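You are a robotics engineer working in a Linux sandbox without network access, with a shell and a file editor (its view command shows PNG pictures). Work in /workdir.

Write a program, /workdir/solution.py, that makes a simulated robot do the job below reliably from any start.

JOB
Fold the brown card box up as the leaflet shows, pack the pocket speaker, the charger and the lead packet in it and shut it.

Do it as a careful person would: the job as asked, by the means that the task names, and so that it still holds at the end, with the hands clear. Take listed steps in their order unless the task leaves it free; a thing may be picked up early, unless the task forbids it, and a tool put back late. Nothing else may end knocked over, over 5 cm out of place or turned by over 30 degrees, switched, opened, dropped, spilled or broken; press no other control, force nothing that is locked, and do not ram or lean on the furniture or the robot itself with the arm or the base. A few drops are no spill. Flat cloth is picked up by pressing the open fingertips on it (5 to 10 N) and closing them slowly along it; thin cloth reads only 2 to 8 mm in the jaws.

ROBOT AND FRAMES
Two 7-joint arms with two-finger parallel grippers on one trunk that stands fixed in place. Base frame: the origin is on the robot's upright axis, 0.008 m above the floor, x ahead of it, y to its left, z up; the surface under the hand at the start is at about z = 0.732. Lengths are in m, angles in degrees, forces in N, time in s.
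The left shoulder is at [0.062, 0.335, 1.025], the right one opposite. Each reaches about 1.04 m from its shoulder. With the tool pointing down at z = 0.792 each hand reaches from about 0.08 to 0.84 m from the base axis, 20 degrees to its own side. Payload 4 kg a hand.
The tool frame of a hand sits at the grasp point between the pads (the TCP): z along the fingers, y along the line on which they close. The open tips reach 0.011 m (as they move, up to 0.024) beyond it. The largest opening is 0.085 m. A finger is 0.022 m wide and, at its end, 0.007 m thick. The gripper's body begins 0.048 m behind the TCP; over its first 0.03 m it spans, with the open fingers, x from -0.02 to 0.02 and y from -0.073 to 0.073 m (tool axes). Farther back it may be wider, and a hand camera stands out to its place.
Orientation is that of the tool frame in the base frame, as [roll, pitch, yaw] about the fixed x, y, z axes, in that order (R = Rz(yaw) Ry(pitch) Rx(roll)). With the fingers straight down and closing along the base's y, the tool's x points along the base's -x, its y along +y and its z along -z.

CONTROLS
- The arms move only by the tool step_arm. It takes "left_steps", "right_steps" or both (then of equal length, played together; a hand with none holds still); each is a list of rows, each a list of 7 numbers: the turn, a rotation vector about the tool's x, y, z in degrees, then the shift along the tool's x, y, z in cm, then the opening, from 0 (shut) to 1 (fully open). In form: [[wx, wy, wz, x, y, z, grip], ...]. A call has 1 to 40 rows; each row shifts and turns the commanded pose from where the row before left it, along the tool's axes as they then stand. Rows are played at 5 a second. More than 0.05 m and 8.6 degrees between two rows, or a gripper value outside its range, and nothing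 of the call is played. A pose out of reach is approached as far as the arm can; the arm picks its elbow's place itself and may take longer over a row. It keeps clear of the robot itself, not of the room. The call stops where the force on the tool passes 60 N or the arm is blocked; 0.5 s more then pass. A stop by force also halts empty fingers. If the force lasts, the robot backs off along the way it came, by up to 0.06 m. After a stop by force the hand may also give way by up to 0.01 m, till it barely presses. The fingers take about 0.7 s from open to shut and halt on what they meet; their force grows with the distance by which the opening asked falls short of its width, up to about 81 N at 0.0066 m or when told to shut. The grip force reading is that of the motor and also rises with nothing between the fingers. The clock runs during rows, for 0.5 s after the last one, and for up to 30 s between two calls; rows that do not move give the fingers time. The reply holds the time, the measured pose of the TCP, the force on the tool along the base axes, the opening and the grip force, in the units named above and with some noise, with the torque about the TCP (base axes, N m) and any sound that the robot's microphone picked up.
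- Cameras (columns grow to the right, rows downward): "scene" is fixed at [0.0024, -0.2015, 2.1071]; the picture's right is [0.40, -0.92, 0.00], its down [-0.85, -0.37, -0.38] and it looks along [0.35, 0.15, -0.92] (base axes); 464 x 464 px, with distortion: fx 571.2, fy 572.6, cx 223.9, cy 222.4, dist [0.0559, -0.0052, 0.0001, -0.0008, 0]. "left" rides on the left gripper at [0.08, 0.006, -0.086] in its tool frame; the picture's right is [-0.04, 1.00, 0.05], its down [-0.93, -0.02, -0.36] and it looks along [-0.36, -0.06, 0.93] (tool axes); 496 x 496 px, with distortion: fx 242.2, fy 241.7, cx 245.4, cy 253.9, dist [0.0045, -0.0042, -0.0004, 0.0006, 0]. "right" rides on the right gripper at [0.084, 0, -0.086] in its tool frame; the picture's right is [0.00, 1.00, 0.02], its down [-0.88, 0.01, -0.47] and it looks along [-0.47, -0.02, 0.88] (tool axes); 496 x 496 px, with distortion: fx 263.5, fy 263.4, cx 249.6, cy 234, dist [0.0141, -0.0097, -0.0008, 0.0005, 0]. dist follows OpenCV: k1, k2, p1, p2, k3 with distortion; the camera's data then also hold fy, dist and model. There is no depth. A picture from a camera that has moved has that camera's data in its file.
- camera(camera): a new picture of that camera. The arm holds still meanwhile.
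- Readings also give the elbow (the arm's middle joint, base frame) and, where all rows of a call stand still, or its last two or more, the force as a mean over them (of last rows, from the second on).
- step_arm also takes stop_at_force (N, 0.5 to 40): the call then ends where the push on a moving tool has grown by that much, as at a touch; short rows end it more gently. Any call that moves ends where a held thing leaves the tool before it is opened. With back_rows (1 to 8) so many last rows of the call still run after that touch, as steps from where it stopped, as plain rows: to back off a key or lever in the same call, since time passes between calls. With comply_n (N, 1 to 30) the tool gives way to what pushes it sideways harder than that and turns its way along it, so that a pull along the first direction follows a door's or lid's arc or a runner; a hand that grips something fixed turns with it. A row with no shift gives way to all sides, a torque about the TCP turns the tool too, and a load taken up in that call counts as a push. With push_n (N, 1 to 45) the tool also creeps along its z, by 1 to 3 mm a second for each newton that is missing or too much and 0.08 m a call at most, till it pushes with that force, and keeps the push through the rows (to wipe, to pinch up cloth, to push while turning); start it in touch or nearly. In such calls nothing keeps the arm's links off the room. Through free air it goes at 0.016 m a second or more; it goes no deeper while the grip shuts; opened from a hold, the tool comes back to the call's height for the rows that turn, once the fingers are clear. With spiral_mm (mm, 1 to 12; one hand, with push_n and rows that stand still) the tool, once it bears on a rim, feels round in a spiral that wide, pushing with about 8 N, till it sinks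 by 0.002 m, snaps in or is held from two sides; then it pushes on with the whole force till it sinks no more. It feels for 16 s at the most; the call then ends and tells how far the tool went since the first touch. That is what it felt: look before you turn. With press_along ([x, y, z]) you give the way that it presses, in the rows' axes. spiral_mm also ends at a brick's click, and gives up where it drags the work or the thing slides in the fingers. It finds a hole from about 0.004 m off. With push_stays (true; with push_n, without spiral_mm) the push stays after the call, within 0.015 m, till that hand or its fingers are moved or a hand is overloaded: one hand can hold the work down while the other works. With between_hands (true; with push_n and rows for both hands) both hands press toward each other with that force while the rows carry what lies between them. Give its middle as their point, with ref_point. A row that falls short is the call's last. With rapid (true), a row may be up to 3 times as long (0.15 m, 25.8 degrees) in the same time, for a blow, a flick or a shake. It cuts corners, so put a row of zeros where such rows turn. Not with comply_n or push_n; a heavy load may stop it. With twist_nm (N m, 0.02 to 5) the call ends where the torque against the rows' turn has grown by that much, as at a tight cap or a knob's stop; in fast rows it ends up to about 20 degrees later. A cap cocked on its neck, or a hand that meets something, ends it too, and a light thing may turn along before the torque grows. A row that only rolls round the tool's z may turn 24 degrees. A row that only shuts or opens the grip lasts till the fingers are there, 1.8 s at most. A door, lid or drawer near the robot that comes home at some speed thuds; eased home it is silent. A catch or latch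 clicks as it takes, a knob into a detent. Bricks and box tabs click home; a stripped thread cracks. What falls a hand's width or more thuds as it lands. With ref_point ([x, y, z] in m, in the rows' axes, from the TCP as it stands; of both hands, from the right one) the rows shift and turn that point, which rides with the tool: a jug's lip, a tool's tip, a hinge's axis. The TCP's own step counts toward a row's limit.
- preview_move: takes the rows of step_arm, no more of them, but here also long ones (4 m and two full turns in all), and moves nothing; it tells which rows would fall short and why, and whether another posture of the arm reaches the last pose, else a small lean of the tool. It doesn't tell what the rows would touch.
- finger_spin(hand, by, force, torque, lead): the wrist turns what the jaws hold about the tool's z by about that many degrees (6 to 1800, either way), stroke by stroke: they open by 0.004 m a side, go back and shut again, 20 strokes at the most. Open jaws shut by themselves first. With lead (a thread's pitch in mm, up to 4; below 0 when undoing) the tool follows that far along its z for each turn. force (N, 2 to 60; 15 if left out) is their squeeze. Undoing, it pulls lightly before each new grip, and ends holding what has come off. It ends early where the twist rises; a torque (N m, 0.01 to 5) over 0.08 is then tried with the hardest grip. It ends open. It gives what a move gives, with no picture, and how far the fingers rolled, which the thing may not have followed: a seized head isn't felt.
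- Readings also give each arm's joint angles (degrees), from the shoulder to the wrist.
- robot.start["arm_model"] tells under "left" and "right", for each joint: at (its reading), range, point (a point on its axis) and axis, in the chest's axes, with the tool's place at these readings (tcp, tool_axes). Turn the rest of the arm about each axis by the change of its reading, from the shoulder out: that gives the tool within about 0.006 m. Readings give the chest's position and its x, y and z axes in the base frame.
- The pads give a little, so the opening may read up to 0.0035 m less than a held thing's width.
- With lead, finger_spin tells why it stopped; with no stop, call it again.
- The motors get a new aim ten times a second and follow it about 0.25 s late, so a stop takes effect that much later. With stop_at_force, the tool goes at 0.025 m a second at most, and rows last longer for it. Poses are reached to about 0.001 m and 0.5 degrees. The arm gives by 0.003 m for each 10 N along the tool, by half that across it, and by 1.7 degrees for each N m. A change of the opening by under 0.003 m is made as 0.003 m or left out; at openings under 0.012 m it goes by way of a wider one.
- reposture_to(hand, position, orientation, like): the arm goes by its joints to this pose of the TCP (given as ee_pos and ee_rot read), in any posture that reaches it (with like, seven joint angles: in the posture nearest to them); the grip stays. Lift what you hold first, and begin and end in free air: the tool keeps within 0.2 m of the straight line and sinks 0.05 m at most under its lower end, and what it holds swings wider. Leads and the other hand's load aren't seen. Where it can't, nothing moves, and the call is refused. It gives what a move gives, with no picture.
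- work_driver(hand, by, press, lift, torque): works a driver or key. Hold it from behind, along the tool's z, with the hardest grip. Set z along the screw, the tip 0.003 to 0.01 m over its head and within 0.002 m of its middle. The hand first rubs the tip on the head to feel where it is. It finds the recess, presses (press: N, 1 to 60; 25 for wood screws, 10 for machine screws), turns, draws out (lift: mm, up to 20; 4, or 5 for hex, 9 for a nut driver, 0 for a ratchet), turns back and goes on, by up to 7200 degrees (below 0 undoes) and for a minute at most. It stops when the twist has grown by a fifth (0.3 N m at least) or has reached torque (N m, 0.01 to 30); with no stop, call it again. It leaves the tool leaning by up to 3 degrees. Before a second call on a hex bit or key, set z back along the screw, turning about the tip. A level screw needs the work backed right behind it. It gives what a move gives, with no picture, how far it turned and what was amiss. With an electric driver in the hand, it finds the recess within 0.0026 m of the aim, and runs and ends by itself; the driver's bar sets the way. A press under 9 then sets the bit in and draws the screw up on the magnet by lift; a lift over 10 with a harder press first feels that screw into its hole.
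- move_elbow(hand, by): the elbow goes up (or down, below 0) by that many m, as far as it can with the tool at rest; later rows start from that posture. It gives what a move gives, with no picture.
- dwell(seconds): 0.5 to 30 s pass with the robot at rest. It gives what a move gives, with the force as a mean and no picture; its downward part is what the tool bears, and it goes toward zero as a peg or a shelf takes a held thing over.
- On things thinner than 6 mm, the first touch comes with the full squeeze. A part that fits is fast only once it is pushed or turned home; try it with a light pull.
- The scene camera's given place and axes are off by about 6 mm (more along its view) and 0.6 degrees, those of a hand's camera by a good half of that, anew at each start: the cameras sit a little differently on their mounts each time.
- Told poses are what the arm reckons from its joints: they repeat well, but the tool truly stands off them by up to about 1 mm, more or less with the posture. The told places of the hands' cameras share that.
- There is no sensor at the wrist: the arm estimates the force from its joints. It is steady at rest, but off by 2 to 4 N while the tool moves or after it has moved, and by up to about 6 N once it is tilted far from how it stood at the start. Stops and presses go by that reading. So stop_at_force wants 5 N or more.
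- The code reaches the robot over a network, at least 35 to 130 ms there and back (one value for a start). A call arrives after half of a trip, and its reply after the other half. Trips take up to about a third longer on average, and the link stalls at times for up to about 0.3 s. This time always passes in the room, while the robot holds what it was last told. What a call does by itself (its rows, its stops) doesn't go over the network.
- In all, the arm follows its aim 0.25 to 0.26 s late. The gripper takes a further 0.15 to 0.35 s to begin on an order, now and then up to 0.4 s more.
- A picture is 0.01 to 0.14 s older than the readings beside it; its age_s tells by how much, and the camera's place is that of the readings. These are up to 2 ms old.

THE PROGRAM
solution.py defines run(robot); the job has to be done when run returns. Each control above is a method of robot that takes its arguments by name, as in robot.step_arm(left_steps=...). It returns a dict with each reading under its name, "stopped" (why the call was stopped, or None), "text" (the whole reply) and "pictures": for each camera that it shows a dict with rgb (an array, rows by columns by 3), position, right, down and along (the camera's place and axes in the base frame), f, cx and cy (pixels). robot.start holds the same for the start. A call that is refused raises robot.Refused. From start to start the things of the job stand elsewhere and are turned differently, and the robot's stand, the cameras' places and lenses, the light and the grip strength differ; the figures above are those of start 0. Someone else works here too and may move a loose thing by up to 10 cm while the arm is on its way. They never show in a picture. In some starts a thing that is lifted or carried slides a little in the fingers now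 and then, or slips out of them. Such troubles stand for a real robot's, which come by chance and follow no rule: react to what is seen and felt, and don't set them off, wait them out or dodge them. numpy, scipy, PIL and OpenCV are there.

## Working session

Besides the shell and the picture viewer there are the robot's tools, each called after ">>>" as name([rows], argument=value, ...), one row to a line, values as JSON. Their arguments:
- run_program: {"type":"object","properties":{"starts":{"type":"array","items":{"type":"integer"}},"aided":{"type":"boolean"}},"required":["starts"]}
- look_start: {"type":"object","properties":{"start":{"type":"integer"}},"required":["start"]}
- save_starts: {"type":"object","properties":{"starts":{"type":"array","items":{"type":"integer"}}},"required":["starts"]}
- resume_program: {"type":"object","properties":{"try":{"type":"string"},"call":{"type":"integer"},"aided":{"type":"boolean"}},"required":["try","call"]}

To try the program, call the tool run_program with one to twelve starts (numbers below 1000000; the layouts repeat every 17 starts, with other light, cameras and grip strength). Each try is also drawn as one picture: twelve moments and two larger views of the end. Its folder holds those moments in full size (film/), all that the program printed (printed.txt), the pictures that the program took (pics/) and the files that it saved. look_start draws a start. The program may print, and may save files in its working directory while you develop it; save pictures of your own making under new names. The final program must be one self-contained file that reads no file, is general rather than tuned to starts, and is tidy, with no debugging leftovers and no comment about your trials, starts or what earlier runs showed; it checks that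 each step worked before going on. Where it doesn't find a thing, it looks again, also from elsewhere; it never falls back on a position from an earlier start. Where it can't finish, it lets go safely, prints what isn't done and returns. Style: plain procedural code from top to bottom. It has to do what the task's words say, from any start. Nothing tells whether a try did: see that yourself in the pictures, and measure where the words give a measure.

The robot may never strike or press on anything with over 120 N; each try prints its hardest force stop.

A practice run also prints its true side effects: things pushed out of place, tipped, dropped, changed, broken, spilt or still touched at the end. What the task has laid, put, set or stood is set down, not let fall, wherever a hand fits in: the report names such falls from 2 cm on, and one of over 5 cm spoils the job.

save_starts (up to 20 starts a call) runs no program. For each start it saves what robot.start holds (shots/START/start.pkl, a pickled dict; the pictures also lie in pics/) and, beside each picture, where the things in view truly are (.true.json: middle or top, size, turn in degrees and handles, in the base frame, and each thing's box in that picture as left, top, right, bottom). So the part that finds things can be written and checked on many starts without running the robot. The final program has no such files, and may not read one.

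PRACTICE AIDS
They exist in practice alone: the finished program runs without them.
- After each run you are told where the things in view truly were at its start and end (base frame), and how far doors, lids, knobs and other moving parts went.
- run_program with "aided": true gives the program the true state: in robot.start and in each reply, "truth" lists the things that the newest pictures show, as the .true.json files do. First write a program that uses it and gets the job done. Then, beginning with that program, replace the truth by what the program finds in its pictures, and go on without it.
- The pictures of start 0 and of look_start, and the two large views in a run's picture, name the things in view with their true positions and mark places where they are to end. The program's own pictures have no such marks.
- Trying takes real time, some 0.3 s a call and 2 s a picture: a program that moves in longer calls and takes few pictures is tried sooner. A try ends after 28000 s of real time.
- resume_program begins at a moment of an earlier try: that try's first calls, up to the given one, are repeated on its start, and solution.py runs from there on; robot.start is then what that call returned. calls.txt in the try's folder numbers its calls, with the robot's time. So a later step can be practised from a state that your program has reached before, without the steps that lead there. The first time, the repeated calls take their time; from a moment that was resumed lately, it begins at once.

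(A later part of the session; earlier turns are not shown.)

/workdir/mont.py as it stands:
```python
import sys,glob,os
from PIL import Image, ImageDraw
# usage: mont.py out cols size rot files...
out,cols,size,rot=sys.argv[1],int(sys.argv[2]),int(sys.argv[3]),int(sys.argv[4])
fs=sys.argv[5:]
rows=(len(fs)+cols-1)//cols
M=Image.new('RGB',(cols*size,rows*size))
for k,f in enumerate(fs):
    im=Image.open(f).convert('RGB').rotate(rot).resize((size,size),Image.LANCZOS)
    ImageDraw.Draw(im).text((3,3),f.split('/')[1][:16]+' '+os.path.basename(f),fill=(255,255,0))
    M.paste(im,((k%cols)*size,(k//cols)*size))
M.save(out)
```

View /workdir/tmp/a.png

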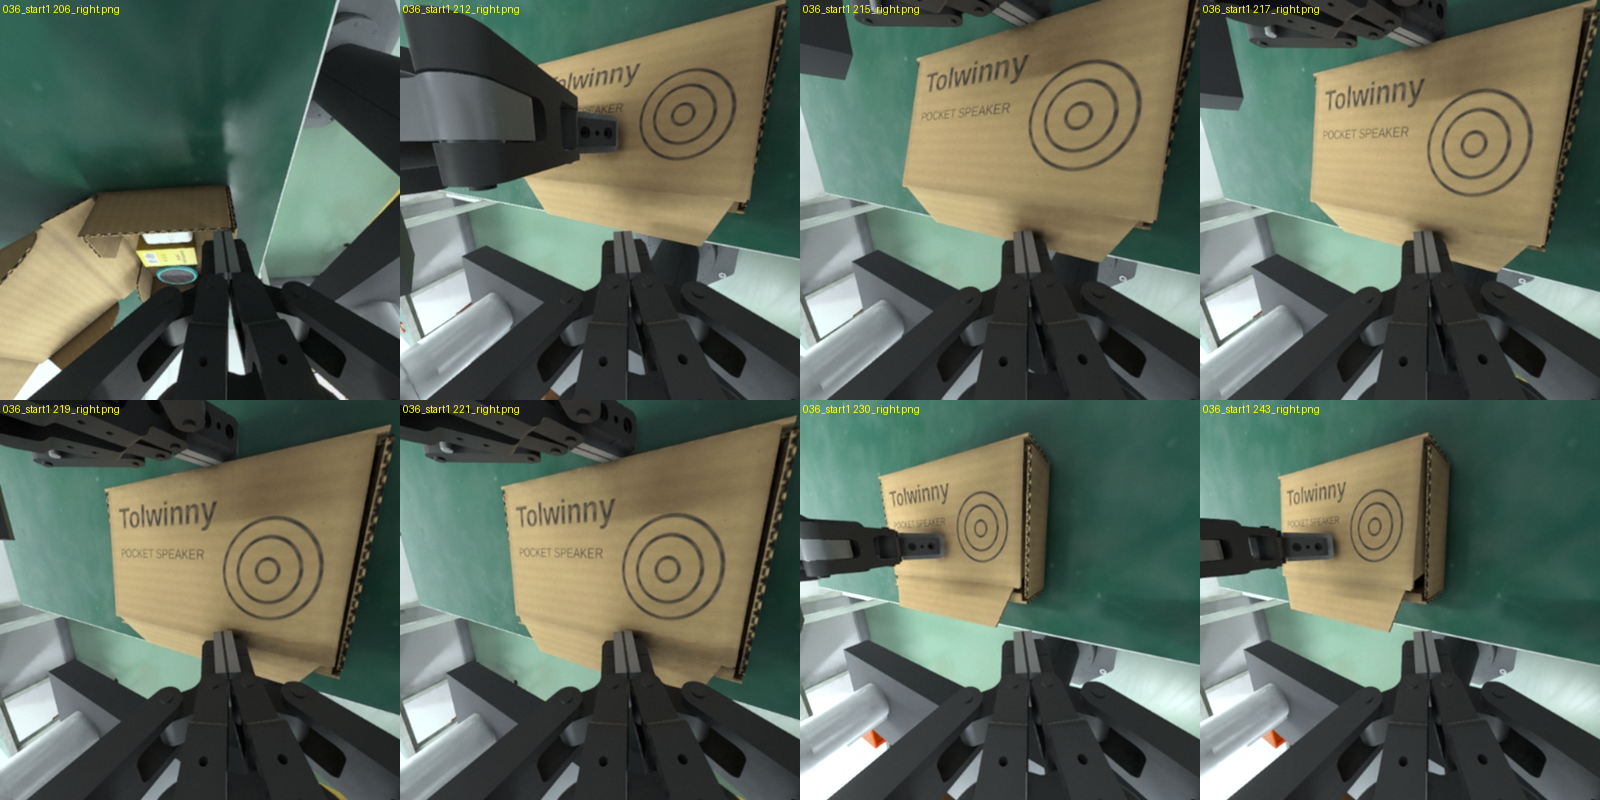

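```bash
cd /workdir; ls; cat dev/lib2.py
```

```text
dev
geo.py
last.sh
mont.py
pics
runs
shots
solution.py
start0
tmp
vis.py
import numpy as np, time
from scipy.spatial.transform import Rotation as Rot
np.set_printoptions(suppress=True,linewidth=200)
S={}; CMD={}; BOX={}; TR={}
HAND={-1:'left',1:'right'}
def Rz(a): return Rot.from_euler('z',a,degrees=True).as_matrix()
def Ry(a): return Rot.from_euler('y',a,degrees=True).as_matrix()
def Rx(a): return Rot.from_euler('x',a,degrees=True).as_matrix()
def sin(a): return np.sin(np.radians(a))
def cos(a): return np.cos(np.radians(a))
def vec(*a): return np.array(a,float)
DOWN=np.diag([1.,-1,-1])
def note(r):
    for k,v in r.items():
        if k!='pictures': S[k]=v
    if r.get('truth'):
        TR.clear()
        for t in r['truth']: TR[t['name'].replace('brown card box ','')]=t
    extra=[l for l in r['text'].split('\n') if not l.startswith(('clock','left_','right_','chest','left joints','right joints','taken')) and 'as much as was asked' not in l]
    if extra: print('   >>',extra)
    return r
def pose(h):
    return np.array(S[h+'_ee_pos'])*1000, Rot.from_euler('xyz',S[h+'_ee_rot'],degrees=True).as_matrix()
def sync(h):
    p,R=pose(h); CMD[h]=(p,R,CMD[h][2] if h in CMD else min(85,S[h+'_grip_width']*1000))
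def init(robot):
    S['robot']=robot; note(robot.start); sync('left'); sync('right')
def tiplen(w):
    return 10.6-44+np.sqrt(57.5**2-(w/2-5.7)**2)
def setbox(c,yaw,z):
    BOX['o']=vec(c[0],c[1],z); BOX['R']=Rz(yaw); BOX['yaw']=yaw
def truebox(z=None):
    if 'brown card box' not in TR: cam('scene')
    b=TR['brown card box']; c=np.array(b['centre'])*1000
    setbox(c,b['yaw'],BOX['o'][2] if z is None else z)
def W(p): return BOX['o']+BOX['R']@np.array(p,float)
def B(p): return BOX['R'].T@(np.array(p)-BOX['o'])
def ori(cam,lean=0,toward=None):
    if toward is None: toward=cam
    return Rz(toward)@Ry(lean)@Rz(cam-toward)@DOWN
def wp(p,Rb,w=0,off=(0,0,0),step=40):
    R=BOX['R']@Rb
    return (W(p)-R@(np.array(off)+[0,0,tiplen(w)]),R,w,step)
def tipat(h,off=(0,0,0)):
    p,R=pose(h); return B(p+R@(np.array(off)+[0,0,tiplen(S[h+'_grip_width']*1000)]))
def nrows(a,b):
    rv=Rot.from_matrix(a[1].T@b[1]).as_rotvec()
    return int(max(1,np.ceil(np.linalg.norm(b[0]-a[0])/b[3]-1e-6),np.ceil(np.degrees(np.linalg.norm(rv))/8.4)))
def move(paths,**kw):
    import re
    cur={h:CMD[h] for h in paths}; trail={h:[] for h in paths}
    for i in range(max(len(p) for p in paths.values())):
        nxt={h:p[min(i,len(p)-1)] for h,p in paths.items()}
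        n=max(nrows(cur[h],nxt[h]) for h in paths)
        for h in paths:
            (p0,R0,g0),(p1,R1,g1)=cur[h][:3],nxt[h][:3]
            rv=Rot.from_matrix(R0.T@R1).as_rotvec()
            trail[h]+=[(p0+(p1-p0)*k/n,R0@Rot.from_rotvec(rv*k/n).as_matrix(),g0+(g1-g0)*k/n,48) for k in range(1,n+1)]
        cur=nxt
    rows={h:[[float(x) for x in (*Rot.from_matrix(a[1].T@b[1]).as_rotvec(degrees=True),*(a[1].T@(b[0]-a[0])/10),min(1,max(0,b[2]/85)))] for a,b in zip([CMD[h]]+t,t[:40])] for h,t in trail.items()}
    r=note(S['robot'].step_arm(**{h+'_steps':rows[h] for h in rows},**kw))
    S['calls']=S.get('calls',0)+1
    done=len(rows[h])
    if r['stopped']:
        m=re.search(r'in row (\d+)',r['text']); done=int(m.group(1)) if m else done
    for h in rows: CMD[h]=trail[h][done-1][:3]
    if r['stopped'] or 'out of reach' in r['text']:
        for k in HAND.values(): sync(k)
        if 'left the tool' in r['text']: done=min(done,len(trail[h])-1)
        elif 'stop_at_force' in kw: return r
        else: raise Stop()
    if done<len(trail[h]): return move({h:t[done:] for h,t in trail.items()},**kw)
    return r
class Stop(Exception): pass
def trim(*hs):
    for h in hs or HAND.values():
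        p,R=pose(h); pc,Rc,w=CMD[h]
        CMD[h]=(pc+0.4*(p-pc),Rc@Rot.from_rotvec(0.4*Rot.from_matrix(Rc.T@R).as_rotvec()).as_matrix(),w)
def up(h,d,w=None):
    p,R,w0=CMD[h]; return (p+[0,0,d],R,w0 if w is None else w,30)
SH={'right side':'RS','left side':'LS','right front ear':'RFE','left front ear':'LFE','right back ear':'RBE','left back ear':'LBE','front wall':'FW','wall top':'WT','inner wall':'IW','back wall':'BW','lid':'LID','right lid wing':'RW','left lid wing':'LW','lid flap':'FL'}
def st(tag='',hs=('left','right')):
    s=f"{S.get('calls',0):3d} {S['clock']:6.1f} {tag:10s}"
    f=lambda v:' '.join(f'{x:.1f}' for x in v)
    for h in hs:
        p,R=pose(h)
        s+=f" {h[0].upper()}[{f(tipat(h))}] e[{f(BOX['R'].T@(CMD[h][0]-p))}] F[{f(BOX['R'].T@np.array(S[h+'_force']))}] w{S[h+'_grip_width']*1000:.1f}/{S[h+'_grasp_force']:.0f}"
    s+=' | '+' '.join(f"{v}{TR[k]['now']:.0f}" for k,v in SH.items() if k in TR and abs(TR[k]['now'])>0.5)
    b=TR.get('brown card box')
    if b: s+=f" box[{f(B(np.array(b['centre'])*1000))}] {b['yaw']} t{b['tilt']}"
    print(s)
def cam(c):
    S['calls']=S.get('calls',0)+1
    return note(S['robot'].camera(camera=c))['pictures'][c]
def dwell(s):
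    S['calls']=S.get('calls',0)+1
    note(S['robot'].dwell(seconds=s))
def unwind():
    paths={}
    for s,h in HAND.items():
        sign=np.sign(S[h+'_joint angles'][6])*s
        p=CMD[h][0]; q=vec(430,-s*200+BOX['o'][1],BOX['o'][2]+300)
        paths[h]=[((p+q)/2,Rz(90*sign)@DOWN,85,40),(q,DOWN,85,40)]
    move(paths); trim()
def run(robot):
    init(robot)
    try: main()
    except Stop: st('STOP')
    print(' '*3000)
```

```bash
cd /workdir; cat dev/ch.py; cat dev/col.py; cat last.sh
```

```text
def out(s): return 90-90*s
def carry(c1,yaw1):
    c0=BOX['o'].copy(); y0=BOX['yaw']
    def both(z,step=40): return {HAND[s]:[wp((s*115,113.5,z),ori(out(s)),0,step=step)] for s in HAND}
    move(both(100)); move(both(12)); trim(); move(both(0.7,4)); st('notch')
    n=int(max(np.linalg.norm(c1-c0[:2])/10,abs(yaw1-y0)/3))+1
    P={'left':[],'right':[]}
    for t in np.arange(1,n+1)/n:
        setbox(c0[:2]+(c1-c0[:2])*t,y0+(yaw1-y0)*t,c0[2])
        for h,p in both(0.7).items(): P[h]+=p
    move(P); st('carried'); move(both(60)); trim()
def hold(s,x,y,lean=25,toward=None,camaz=None,depth=10):
    h=HAND[s]; R=ori(out(s) if camaz is None else camaz,lean,toward)
    z=3+11*abs(R[2,0])+4.7*abs(R[2,1])
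    return [wp((x,y,75),R),wp((x,y,z+6),R),wp((x,y,z-depth),R,step=5)]
def side(s):
    h=HAND[s]; o=HAND[-s]; O=(-11,0,0); R=ori(out(s))
    move({o:hold(-s,0,0),h:[wp((s*140,0,75),R,0,O),wp((s*140,0,8),R,0,O),wp((s*137,0,0),R,0,O,step=5)]}); st('down')
    cam(h)
    def arc(a,r,d=0,step=4):
        return wp((s*(86.5+r*cos(a)+d*sin(a)),0,1.5+r*sin(a)-d*cos(a)),ori(out(s),np.clip((a-60)/2,0,25)),0,O,step=step)
    def lift(a,N=9,T=2.5):
        f=vec(-N*cos(a)-T*sin(a),-N*sin(a)+T*cos(a))/[1.15,2.6]
        return wp((s*(86.5+45*cos(a)+1.5*sin(a)+f[0]),0,1.5+45*sin(a)-1.5*cos(a)+f[1]),R,0,O,step=4)
    move({h:[lift(0,9,0)]}); st('in',[h])
    move({h:[lift(a,9,min(2.5,a/4)) for a in range(4,41,4)]}); st('lift',[h])
    dwell(1)
    move({h:[lift(40,0,0),wp((s*136,0,26),R,0,O,step=8)]}); st('rel',[h])
    move({h:[wp((s*136,0,2),R,0,O,step=12),arc(3,40),arc(10,35)]+[arc(a,35,1.5,8) for a in (20,30,40,50,60,70,80,90,100,110,120,128,134,137)]}); st('over',[h])
    dwell(7); st('held',[h])
    move({h:[arc(a,37,1.5,12) for a in (120,100,80,60)]+[wp((s*115,0,75),R,0,O)]}); st('done',[h])
def ear(s,e,amax=158):
    h=HAND[s]; R=ori(out(s),0)
    r=38 if e<0 else 34
    def at(a,z=16,gap=0,step=9):
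        d=vec(-s*sin(a),e*cos(a)); n=vec(s*cos(a),e*sin(a))
        sup=max(11*abs(n[0])+5*abs(n[1]),8*abs(n[0])+12*abs(n[1]))
        c=vec(s*(86.5+(5 if a<20 else 0)),e*53.2)+r*d+(1.5+sup+gap)*n
        return wp((*c,z),R,step=step)
    move({h:[at(0,75,8,40),at(0,16,8,25)]}); st('beside',[h])
    for A in (range(0,91,15),list(range(100,amax,15))+[amax]):
        move({h:[at(a,step=14) for a in A]}); st('ear',[h])
    dwell(6); st('held',[h])
    cam(h)
    move({h:[at(amax-15),at(amax-30,30,step=14),at(amax-45,45,step=14),at(amax-55,75,step=20)]}); st('done',[h])
def grab_side():
    R=ori(90,15,90)
    move({'left':[wp((-92,12,110),R,36),wp((-92,12,20),R,36,step=20)]}); trim('left')
    move({'left':[wp((-86.5,12,20),R,12,step=2),wp((-86.5,12,20),R,0)]}); dwell(0.5); st('side grip',['left'])
def front_up():
    h='right'
    def outer(y,z,lean=5,w=85,step=40): return wp((0,y,z),ori(0,lean,-90),w,(0,w/2,0),step)
    def mid(y,z,w=0,step=40): return wp((0,y,z),ori(0),w,(0,0,0),step)
    move({h:[outer(-163,120),outer(-163,10)]}); trim(h)
    move({h:[outer(-158,0,step=5),outer(-145,0,step=5)]+[outer(y,z,step=6) for y,z in ((-142,15),(-137,29),(-129,42),(-120,50),(-110,54))]}); st('lift')
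    move({h:[outer(-106,42,3,85,8),outer(-108,24,0,85,8)]}); st('slide',[h])
    move({h:[mid(-101,24,24,5),mid(-101,24,1)]}); dwell(0.5); st('grip',[h])
    move({h:[mid(-55-45.3*cos(a),24+45.3*sin(a),1,8) for a in (10,20,30,45,60,75,90,94)]}); st('arc',[h])
    dwell(4); cam(h); st('held')
    move({h:[mid(-55,69,1),mid(-75,69,48,4),mid(-85,110,48)]}); st('let go',[h])
def roll_over():
    h='right'
    def roll(y,z,lean,xo,yaw,step=8):
        R=ori(90+yaw,lean,yaw)
        return wp((xo-85*R[0,1],y,z),R,85,(0,-42.5,0),step)
    def inner(x,y,z,yaw,lean,w=85,step=8): return wp((x,y,z),ori(90+yaw,lean,yaw),w,(0,-w/2,0),step)
    move({h:[roll(-130,150,25,108,15,40),roll(-130,62,25,108,15,25)]}); trim(h); st('behind',[h])
    move({h:[roll(*p) for p in ((-85,66,27,108,15),(-55,70,29,108,15),(-55,70,29,85,15),(-35,68,28,85,8),(-15,58,20,85,0),(-10,47,13,85,0))]}); st('roll',[h])
    move({h:[inner(*p) for p in ((22,-10,30,-10,9),(28,-12,20,-35,6),(28,-17,14,-60,4),(28,-25,12,-90,2))]}); st('swing',[h])
    move({h:[inner(28,y,12,-90,0,w,3) for y,w in ((-27,36),(-33,24),(-40,17),(-45,12),(-49,6))]}); dwell(1); st('pinch',[h])
    move({h:[inner(28,-33,12,-90,0,40,5),inner(28,-33,110,-90,0,40,30)]}); st('away')
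def flat(h,c,az,L,amax,secs=7):
    O=(-11,0,0); R=ori(az); u=vec(cos(az),sin(az),0); c=vec(*c,0); Z=vec(0,0,1)
    P=lambda r,z,R=R,step=40: wp(c+r*u+z*Z,R,0,O,step)
    move({h:[P(L+8,90),P(L+8,8)]}); trim(h)
    def arc(a,r,d=0,step=4): return P(r*cos(a)+d*sin(a),1.5+r*sin(a)-d*cos(a),ori(az,max(0,min((a-60)/2,25,172-a))),step)
    def lift(a,N=9,T=2.5):
        f=vec(-N*cos(a)-T*sin(a),-N*sin(a)+T*cos(a))/[1.15,2.6]
        return P(L*cos(a)+1.5*sin(a)+f[0],1.5+L*sin(a)-1.5*cos(a)+f[1],step=4)
    move({h:[P(L+5,0,step=5),lift(0,11,0)]}); st('in',[h]); cam(h)
    move({h:[lift(a,11,min(4,a/3)) for a in range(5,51,5)]}); st('lift',[h])
    dwell(1)
    move({h:[lift(50,0,0),P(L+4,26,step=8)]}); st('rel',[h])
    move({h:[P(L+4,2,step=12),arc(3,L-5),arc(10,L-8)]+[arc(a,L-8,1.5,8) for a in [*range(20,amax,12),amax]]}); st('over',[h])
    dwell(secs); st('held',[h]); cam(h)
    move({h:[arc(a,L-6,1.5,12) for a in (150,120,100,80,60)]+[P(L-5,90)]}); st('done',[h])
TIP=np.array([(a*x,b*y,z) for x,y,z in ((11,4.5,0),(11,7,-3),(8,13,-7)) for a in (1,-1) for b in (1,-1)])
def touch(c,n,R,gap=0,step=10):
    V=TIP@R.T; d=-V@n; w=np.exp((d-d.max())/2); v=w@V/w.sum()
    return wp(c-(v-(v@n)*n)+n*(d.max()+1.5+gap),R,step=step)
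def sweep(c,d0,d1,r,a,R,gap=0,step=10):
    d0=vec(*d0); d1=vec(*d1)
    return touch(vec(*c)+r*(d0*cos(a)+d1*sin(a)),d0*sin(a)-d1*cos(a),R,gap,step)
def shifted(q,d,w=None,step=40): return (q[0]+BOX['R']@vec(*d),q[1],q[2] if w is None else w,step)
def tray(t,p): return vec(0,-58,t/2)+Rx(t)@(vec(*p)-vec(0,-58,0))
def fw(t,w=0): return wp(tray(t,(28,-53.2,14)),Rx(t)@ori(0),w,step=15)
def lidgrip(t,b,x=-58,w=0,step=15): return wp(tray(t,vec(x,56.5,1.5)+Rx(b)@vec(0,88,0)),Rx(t+b)@ori(90,90,180),w,step=step)
def back_up():
    move({'left':[wp((-170,30,170),ori(90,30,180),40),lidgrip(25,0,-150,40,40)]}); trim('left'); st('ready')
    move({'right':[fw(t) for t in range(0,26,5)]}); st('tilted'); cam('left')
    move({'left':[lidgrip(25,0,-58,40),lidgrip(25,0,-58,0)]}); dwell(0.5); st('lid grip')
    U=np.linspace(0,1,13)
    move({'right':[fw(25*(1-u)) for u in U],'left':[lidgrip(25*(1-u),90*u) for u in U]}); dwell(3); st('back up'); cam('left')
    move({'right':[fw(0,34),shifted(fw(0,34),(0,0,70))]}); st('let go')
def wingR(s): return (Rx(12)@ori(90,35,0) if s>0 else Rz(12)@ori(90,65,180))
def wingp(s,a,gap=0,step=10): return sweep((s*81.9,56.5,112),(s,0,0),(0,-1,0),27,a,wingR(s),gap,step)
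def wing(s,amax=165):
    h=HAND[s]
    move({h:[wp((s*165,95,112),wingR(s)),wingp(s,0,14,25)]}); trim(h); st('behind',[h])
    move({h:[wingp(s,a) for a in [*range(0,amax,15),amax]]}); st('wing'); dwell(6); cam(h); st('held')
    move({h:[wingp(s,140,3),wingp(s,110,5),wingp(s,80,10),wp((s*150,20,130),wingR(s))]}); st('done')
def lead(y,z,yaw,lean,w=85,step=8): return wp((22,y,z),ori(90-yaw,lean,-yaw),w,(0,-w/2,0),step)
def flap():
    h='right'
    move({h:[wp((150,60,200),ori(90,20,0),60),lead(85,215,0,20,step=40),lead(85,176,0,20,step=20)]}); trim(h); st('behind'); cam(h)
    move({h:[lead(*p) for p in ((66,177,0,20),(50,175,0,20),(38,165,0,20),(20,149,0,18))]}); st('flap')
    move({h:[lead(*p) for p in ((22,138,-10,24),(25,130,-45,22),(29,124,-70,10),(36,121,-90,0))]}); st('swing')
    move({h:[lead(y,121,-90,0,w,3) for y,w in ((38,30),(45,16),(52,4))]}); dwell(1); st('pinch'); cam('left')
def let_lid():
    move({'left':[lidgrip(0,90,-58,30),lidgrip(0,90,-150,30,30)]})
def shut():
    Rh=ori(0,22,0); R=ori(180,20,180); h='left'
    edge=lambda b,gap=0,z=0,step=14: wp((-5,56.5+148*cos(b)+14.5+gap,1.5+148*sin(b)-18+z),R,step=step)
    lid=lambda a,gap=0,step=12: sweep((-5,56.5,46.6),(0,0,1),(0,-1,0),86,a,R,gap,step)
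    move({'right':[wp((88,-47,110),Rh),wp((88,-47,58),Rh)],h:[wp((-150,60,200),ori(130,20,180)),edge(44,15,70,40),edge(44,15,0,30)]}); trim(); cam('right')
    move({'right':[wp((88,-47,39),Rh,step=4)]}); st('press')
    move({h:[edge(b) for b in (44,55,65,75,85,90)]}); st('upright')
    for A in ((10,20,30,40),(50,60),(66,72),(78,84),(88,90)):
        move({h:[lid(a) for a in A]}); st('lid'); cam('right')
        if A[-1]==72: move({'right':[wp((100,-50,70),Rh,step=8),wp((130,-50,90),Rh)]}); st('off')
    move({h:[lid(90,-4,2)]}); dwell(2); st('home'); cam('right')
    move({h:[lid(90,10,3),lid(90,80,30)]}); dwell(2); st('free'); cam('right'); cam('scene')
def top_grip():
    q=lambda z,w,step=30: wp((35,56.5,z),ori(0),w,step=step)
    move({'right':[wp((140,40,210),ori(50,15,0),40),q(215,40),q(127,40),q(127,0)]}); dwell(0.5); st('top grip')
def wgrip(b,w=0,back=0,step=20):
    R=Rx(b-90)@ori(90,28,-90)
    return wp(vec(-83,56.5,1.5)+Rx(b)@vec(0,106,22),R,w,(0,0,back),step)
def flap2(amax=158):
    move({'left':[wp((-140,10,180),ori(90,30,-135),36),wgrip(90,36,55,30),wgrip(90,36),wgrip(90)]}); dwell(0.5); st('wing grip'); cam('left')
    R=ori(90,15,0)
    f=lambda a,gap=0,step=10: sweep((25,56.5,149.7),(0,0,1),(0,-1,0),28,a,R,gap,step)
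    move({'right':[wp((35,56.5,127),ori(0),40),wp((35,56.5,205),ori(0),40),wp((30,85,205),R,0),f(0,10,20)]}); trim('right'); st('behind')
    move({'right':[f(a) for a in [*range(0,amax,15),amax]]}); st('flap'); dwell(6); st('held'); cam('left')
    move({'right':[f(130,3),f(100,5),f(75,10),wp((90,20,210),R)]}); st('done')
    move({'left':[wgrip(b) for b in range(90,44,-9)]}); st('laid back')
    move({'left':[wgrip(45,36),shifted(wgrip(45,36),(0,0,70))]}); cam('left'); st('free')
def lg(b,x,y,w,step=8): return wp(vec(x,56.5,1.5)+Rx(b)@vec(0,110,y),Rx(b)@ori(90,90,180),w,step=step)
def wing_pinch():
    f=lambda x,d,w,step=8: lg(90,x,d-w/2,w,step)
    move({'left':[f(-125,26,50,40),f(-90,26,50,20)]}); trim('left'); st('before'); cam('left')
    move({'left':[f(-72,25,45),f(-62,20,36),f(-56,14,24,4),f(-54,6,9,4),lg(90,-54,1.5,0)]}); dwell(0.5); st('wing pinch'); cam('left')
def flap3(amax=158):
    R=ori(90,15,0)
    f=lambda a,gap=0,step=10: sweep((10,56.5,149.7),(0,0,1),(0,-1,0),28,a,R,gap,step)
    move({'right':[wp((35,56.5,127),ori(0),40),wp((35,56.5,205),ori(0),40),wp((30,85,205),R,0),f(0,10,20)]}); trim('right'); st('behind')
    move({'right':[f(a) for a in [*range(0,amax,15),amax]]}); st('flap'); dwell(6); st('held'); cam('left')
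    move({'right':[f(130,3),f(100,5),f(75,10),wp((90,20,210),R)]}); st('done')
def lay_back():
    move({'left':[lg(b,-54,1.5,0,15) for b in range(90,44,-9)]}); st('laid back')
    move({'left':[lg(45,-54,15,50),lg(45,-80,20,60),lg(45,-130,20,60,30)]}); cam('left'); st('free')
def shut2():
    Rh=ori(0,22,0); R=ori(180,20,180); h='left'
    edge=lambda b,gap=0,z=0,step=14: wp((-5,56.5+148*cos(b)+14.5+gap,1.5+148*sin(b)-18+z),R,step=step)
    lid=lambda a,gap=0,step=12: sweep((-5,56.5,46.6),(0,0,1),(0,-1,0),np.interp(a,(10,50),(86,62)),a,R,gap,step)
    move({'right':[wp((88,-47,110),Rh),wp((88,-47,58),Rh)],h:[wp((-150,120,200),ori(130,20,180)),edge(44,15,70,40),edge(44,15,0,30)]}); trim(); cam('right')
    move({'right':[wp((88,-47,39),Rh,step=4)]}); st('press')
    move({h:[edge(b) for b in (44,55,65,75,85,90)]}); st('upright')
    move({h:[lid(a) for a in (10,20,30,40,50,60,67)]}); st('lid'); cam('right')
    Rg=Rx(20)@ori(0,45,0)
    g=lambda y,z=60,step=5: touch(vec(35,y,z),vec(0,-1,0),Rg,0,step)
    move({'right':[wp((95,-60,70),Rh,step=8),g(-75,step=20)]}); truebox(); st('off')
    for y in (-54,-48,-43):
        move({'right':[g(y)]}); st('guide')
    cam('right')
    move({h:[lid(72),lid(77)]}); st('in'); cam('right')
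    move({'right':[g(-70),shifted(g(-70),(90,20,30))]}); st('off')
    for a in (82,86,90,93):
        move({h:[lid(a)]}); st('lid')
    dwell(2); st('home'); cam('right')
    for k in range(4):
        move({'left':[up('left',5)]}); dwell(0.5); st('lift',['left'])
    cam('right')
def fgrip(b,lean,d=12,w=0,step=12): return wp(vec(35,56.5,1.5)+Rx(b)@vec(0,148.2,0),ori(0,lean,-90),w,(0,0,d),step)
def flap4():
    move({'right':[fgrip(90,0,-22,7),fgrip(90,0,10,7),fgrip(90,0,10)]}); dwell(0.5); st('flap grip')
    move({'right':[fgrip(90-50*u,25*u,10) for u in np.linspace(0,1,10)]}); st('flap'); dwell(3); cam('left'); st('held')
    move({'right':[fgrip(44,5,10),fgrip(44,5,10,30),fgrip(44,5,70,30,25)]}); cam('left'); st('free')
def onflap(th,fl,d,gap=0,step=8):
    c=vec(25,58-103.1*sin(th),46.6+103.1*cos(th))
    return sweep(c,(0,0,1),(0,-1,0),d,th+fl,Rx(8)@ori(90,28,0),gap,step)
def pack(name,x,y,az,under):
    cam('scene'); t=TR[name]; c=B(np.array(t['centre'])*1000); size=np.array(t['size'])*1000; print(name,size)
    s=1 if c[0]>0 else -1; h=HAND[s]
    a=t['yaw']-BOX['yaw'] if 'speaker' not in name else 90
    a=(a-(90-s*30)+90)%180-90+(90-s*30)
    if s>0: az-=180
    w=size[1]; z=7
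    move({h:[wp((c[0],c[1],130),ori(a),85),wp((c[0],c[1],60),ori(a),85)]}); cam(h); trim(h)
    move({h:[wp((c[0],c[1],z),ori(a),w+14,step=25),wp((c[0],c[1],z),ori(a),w-under)]}); dwell(0.5); st('grip',[h])
    g=w-under
    move({h:[wp((c[0],c[1],80),ori(a),g),wp((s*170,0,90),ori(az),g),wp((x,y,80),ori(az),g),wp((x,y,z+3.5),ori(az),g,step=15)]}); st('set',[h])
    move({h:[wp((x,y,z+3.5),ori(az),w+4),wp((x,y,90),ori(az),w+4,step=20),wp((s*170,0,150),ori(az),w+4)]}); cam(h); st('left',[h])
def shut3():
    Rh=ori(0,22,0); R=ori(90,20,180); h='left'
    edge=lambda b,gap=0,z=0,step=14: wp((0,56.5+148*cos(b)+13+gap,1.5+148*sin(b)-22+z),R,step=step)
    lid=lambda a,gap=0,step=12,s=80: sweep((0,56.5,46.6),(0,0,1),(0,-1,0),s,min(a,75),R,gap,step) if a<=75 else wp((0,56.5-s*sin(a)+11,49.5+s*cos(a)+gap),R,step=step)
    move({'right':[wp((88,-47,130),Rh),wp((88,-47,58),Rh)],h:[wp((-100,60,220),ori(130,10,180)),edge(42,18,100,40),edge(42,18,5,30)]}); trim(); cam('right')
    move({'right':[wp((88,-47,39),Rh,step=4)]}); st('press')
    move({h:[edge(b) for b in (44,55,65,75,85,90)]}); st('upright')
    move({h:[lid(a) for a in (10,20,30,40,50,60,68)]}); st('lid')
    move({'right':[wp((98,-50,68),Rh,step=8),wp((110,-75,100),ori(45,25,0)),onflap(67,40,25,14,30)]}); cam('right'); st('over'); truebox(); trim('right')
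    move({'right':[onflap(67,48,25,0,4),onflap(68,55,25,0,4)]}); st('taken')
    back=lambda y,z,step=30: wp((15,y+11,z),R,step=step)
    move({h:[lid(68,15),back(70,100),back(70,34),back(57,34,4)]}); st('stop'); cam('right')
    for P in (((66,75,25),(64,90,25)),((65,105,25),(67,116,25)),((73,112,25),)):
        move({'right':[onflap(*p) for p in P]}); st('flap'); cam('right')
    move({h:[back(70,34,6),back(70,100),lid(70,20,30),lid(75,0,5)]}); st('top')
    move({'right':[shifted(onflap(73,112,25),(0,-20,3),step=4),shifted(onflap(73,112,25),(80,-20,40))]}); st('off')
    for a in (80,85,90,94):
        move({h:[lid(a,0,5)]}); st('lid')
    dwell(4); st('home'); cam('right')
    for k in range(4):
        move({'left':[up('left',5)]}); dwell(1); st('lift',['left'])
    for k in range(3): dwell(5); st('later',[])
    cam('right')
import numpy as np
from scipy.spatial import cKDTree
import cv2
class Path:
    def __init__(s,P): s.P=np.array(P,np.float32)
    def contains_points(s,g): return np.array([cv2.pointPolygonTest(s.P,(float(x),float(y)),False)>=0 for x,y in g],bool)
exec(open('/workdir/dev/lib2.py').read())
def mir(P): return [(-x,y) for x,y in P][::-1]
def rc(x0,x1,y0,y1): return [(x0,y0),(x1,y0),(x1,y1),(x0,y1)]
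FE=[(88.5,-53.2),(88.5,-111),(111,-111),(130,-101),(130,-53.2)]
BE=[(88.5,53.2),(130,53.2),(130,94),(111,104),(88.5,104)]
WG=[(81.9,108),(90,110.5),(100,119),(110,133),(118,149),(118,183),(81.9,197)]
PAN={'B':(None,None,0,rc(-86.5,86.5,-56.5,56.5)),
'RS':('B',(1,0),86.5,rc(86.5,131.7,-53.2,53.2)),'LS':('B',(-1,0),86.5,rc(-131.7,-86.5,-53.2,53.2)),
'RFE':('RS',(0,-1),53.2,FE),'LFE':('LS',(0,-1),53.2,mir(FE)),'RBE':('RS',(0,1),53.2,BE),'LBE':('LS',(0,1),53.2,mir(BE)),
'FW':('B',(0,-1),56.6,rc(-86.5,86.5,-101.9,-56.6)),'WT':('FW',(0,-1),101.9,rc(-83,83,-108.5,-101.9)),'IW':('WT',(0,-1),108.5,rc(-83,83,-153,-108.5)),
'BW':('B',(0,1),56.5,rc(-85,85,56.5,101.6)),'LID':('BW',(0,1),101.6,rc(-81.9,81.9,101.6,204.7)),
'RW':('LID',(1,0),81.9,WG),'LW':('LID',(-1,0),81.9,mir(WG)),'FL':('LID',(0,1),204.7,[(-76,204.7),(76,204.7),(65,240.7),(-65,240.7)])}
def frames(A):
    F={}
    for k,(par,d,at,P) in PAN.items():
        if par is None: F[k]=(np.eye(3),np.zeros(3)); continue
        d=vec(*d,0); R=Rot.from_rotvec(np.cross(d,[0,0,1])*np.radians(A.get(k,0))).as_matrix(); c=d*at+[0,0,1.5]
        R0,t0=F[par]; F[k]=(R0@R,R0@(c-R@c)+t0)
    return F
PP={}
for k,(par,d,at,P) in PAN.items():
    P=np.array(P); g=np.mgrid[P[:,0].min():P[:,0].max():3,P[:,1].min():P[:,1].max():3].reshape(2,-1).T
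    g=g[Path(P).contains_points(g)]
    e=np.concatenate([np.linspace(a,b,int(np.linalg.norm(b-a)/2)+2) for a,b in zip(P,np.roll(P,-1,0))])
    g=np.concatenate([g,e]); PP[k]=np.c_[g,np.full(len(g),1.5)]
def boxpts(A):
    return {k:PP[k]@R.T+t for k,(R,t) in frames(A).items()}
def prism(poly,x0,x1,s=3.):
    P=np.array(poly,float); e=np.concatenate([np.linspace(a,b,int(np.linalg.norm(b-a)/s)+2) for a,b in zip(P,np.roll(P,-1,0))])
    g=np.mgrid[P[:,0].min():P[:,0].max():s,P[:,1].min():P[:,1].max():s].reshape(2,-1).T; g=g[Path(P).contains_points(g)]
    return np.concatenate([np.c_[np.full(len(e),x),e] for x in np.linspace(x0,x1,int((x1-x0)/s)+2)]+[np.c_[np.full(len(g),x),g] for x in (x0,x1)])
import functools
@functools.lru_cache(None)
def handpts(w):
    t=tiplen(w); a=w/2; k=62+11*(w/85)**0.7; H={}
    for s,n in ((1,'+'),(-1,'-')):
        m=lambda P:[(s*y,z) for y,z in P]
        H['pad'+n]=prism(m([(a,t),(a+4.5,t),(a+7,t-3),(a+7,t-37.5),(a,t-37.5)]),-11,11,2)
        H['back'+n]=prism(m([(a+7,t-2),(a+13,t-7),(a+13,t-47),(a+3,t-47)]),-8,8,2)
        H['link'+n]=prism(m([(a+13,t-32),(a+31,t-47),(k,-63),(k-10,-80),(a+19,t-55),(a+2,t-45)]),-13.5,13.5)
        H['spring'+n]=prism(m([(a+1,t-44),(a+13,t-44),(19,-77),(7,-77)]),-19.5,19.5)
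    H['palm']=prism([(-14,-48),(14,-48),(42,-75),(42,-100),(-42,-100),(-42,-75)],-20,20,4)
    th=np.arange(0,360,7); H['cyl']=np.array([(r*cos(x),r*sin(x),z) for z in np.arange(-330,-79,5) for x in th for r in [44 if z<-135 else 37.5]])
    H['block']=prism(rc(-25,25,-120,-83),-53,-28,4); H['cam']=prism(rc(-25,25,-112,-78),40,100,4); H['vis']=prism(rc(-46,46,-170,-130),35,78,4)
    return H
def place(q):
    p,R,w=q[:3]; return {k:(v@R.T+p-BOX['o'])@BOX['R'] for k,v in handpts(round(w)).items()}
def gaps(A,Bb,lim=12,skip=(),less=0):
    names=np.concatenate([[k]*len(v) for k,v in Bb.items()]); T=cKDTree(np.concatenate(list(Bb.values()))); o=[]
    for k,v in A.items():
        if k in skip: continue
        d,i=T.query(v,distance_upper_bound=lim+less+1)
        ok=np.isfinite(d)
        for n in set(names[i[ok]]): 
            x=d[ok][names[i[ok]]==n].min()-less
            if x<lim: o.append((round(x),k+'/'+n))
    return ' '.join(f'{n}:{d}' for d,n in sorted(o)[:5])
def low(H): return min((round(v[:,2].min()),k) for k,v in H.items() if k[:3] not in('pad','bac'))
setbox((0,0),0,0)
P=$(ls -d /workdir/runs/* | tail -1); echo $P; grep -v '^ *$' $P/printed.txt | cut -c1-${1:-260}; date
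cd /workdir; P=$(ls -d runs/* | tail -1); F=$(ls $P/pics/*.png | grep -v /000_ | tail -${2:-8}); [ -n "$F" ] && python3 mont.py tmp/a.png 4 400 0 $F
```

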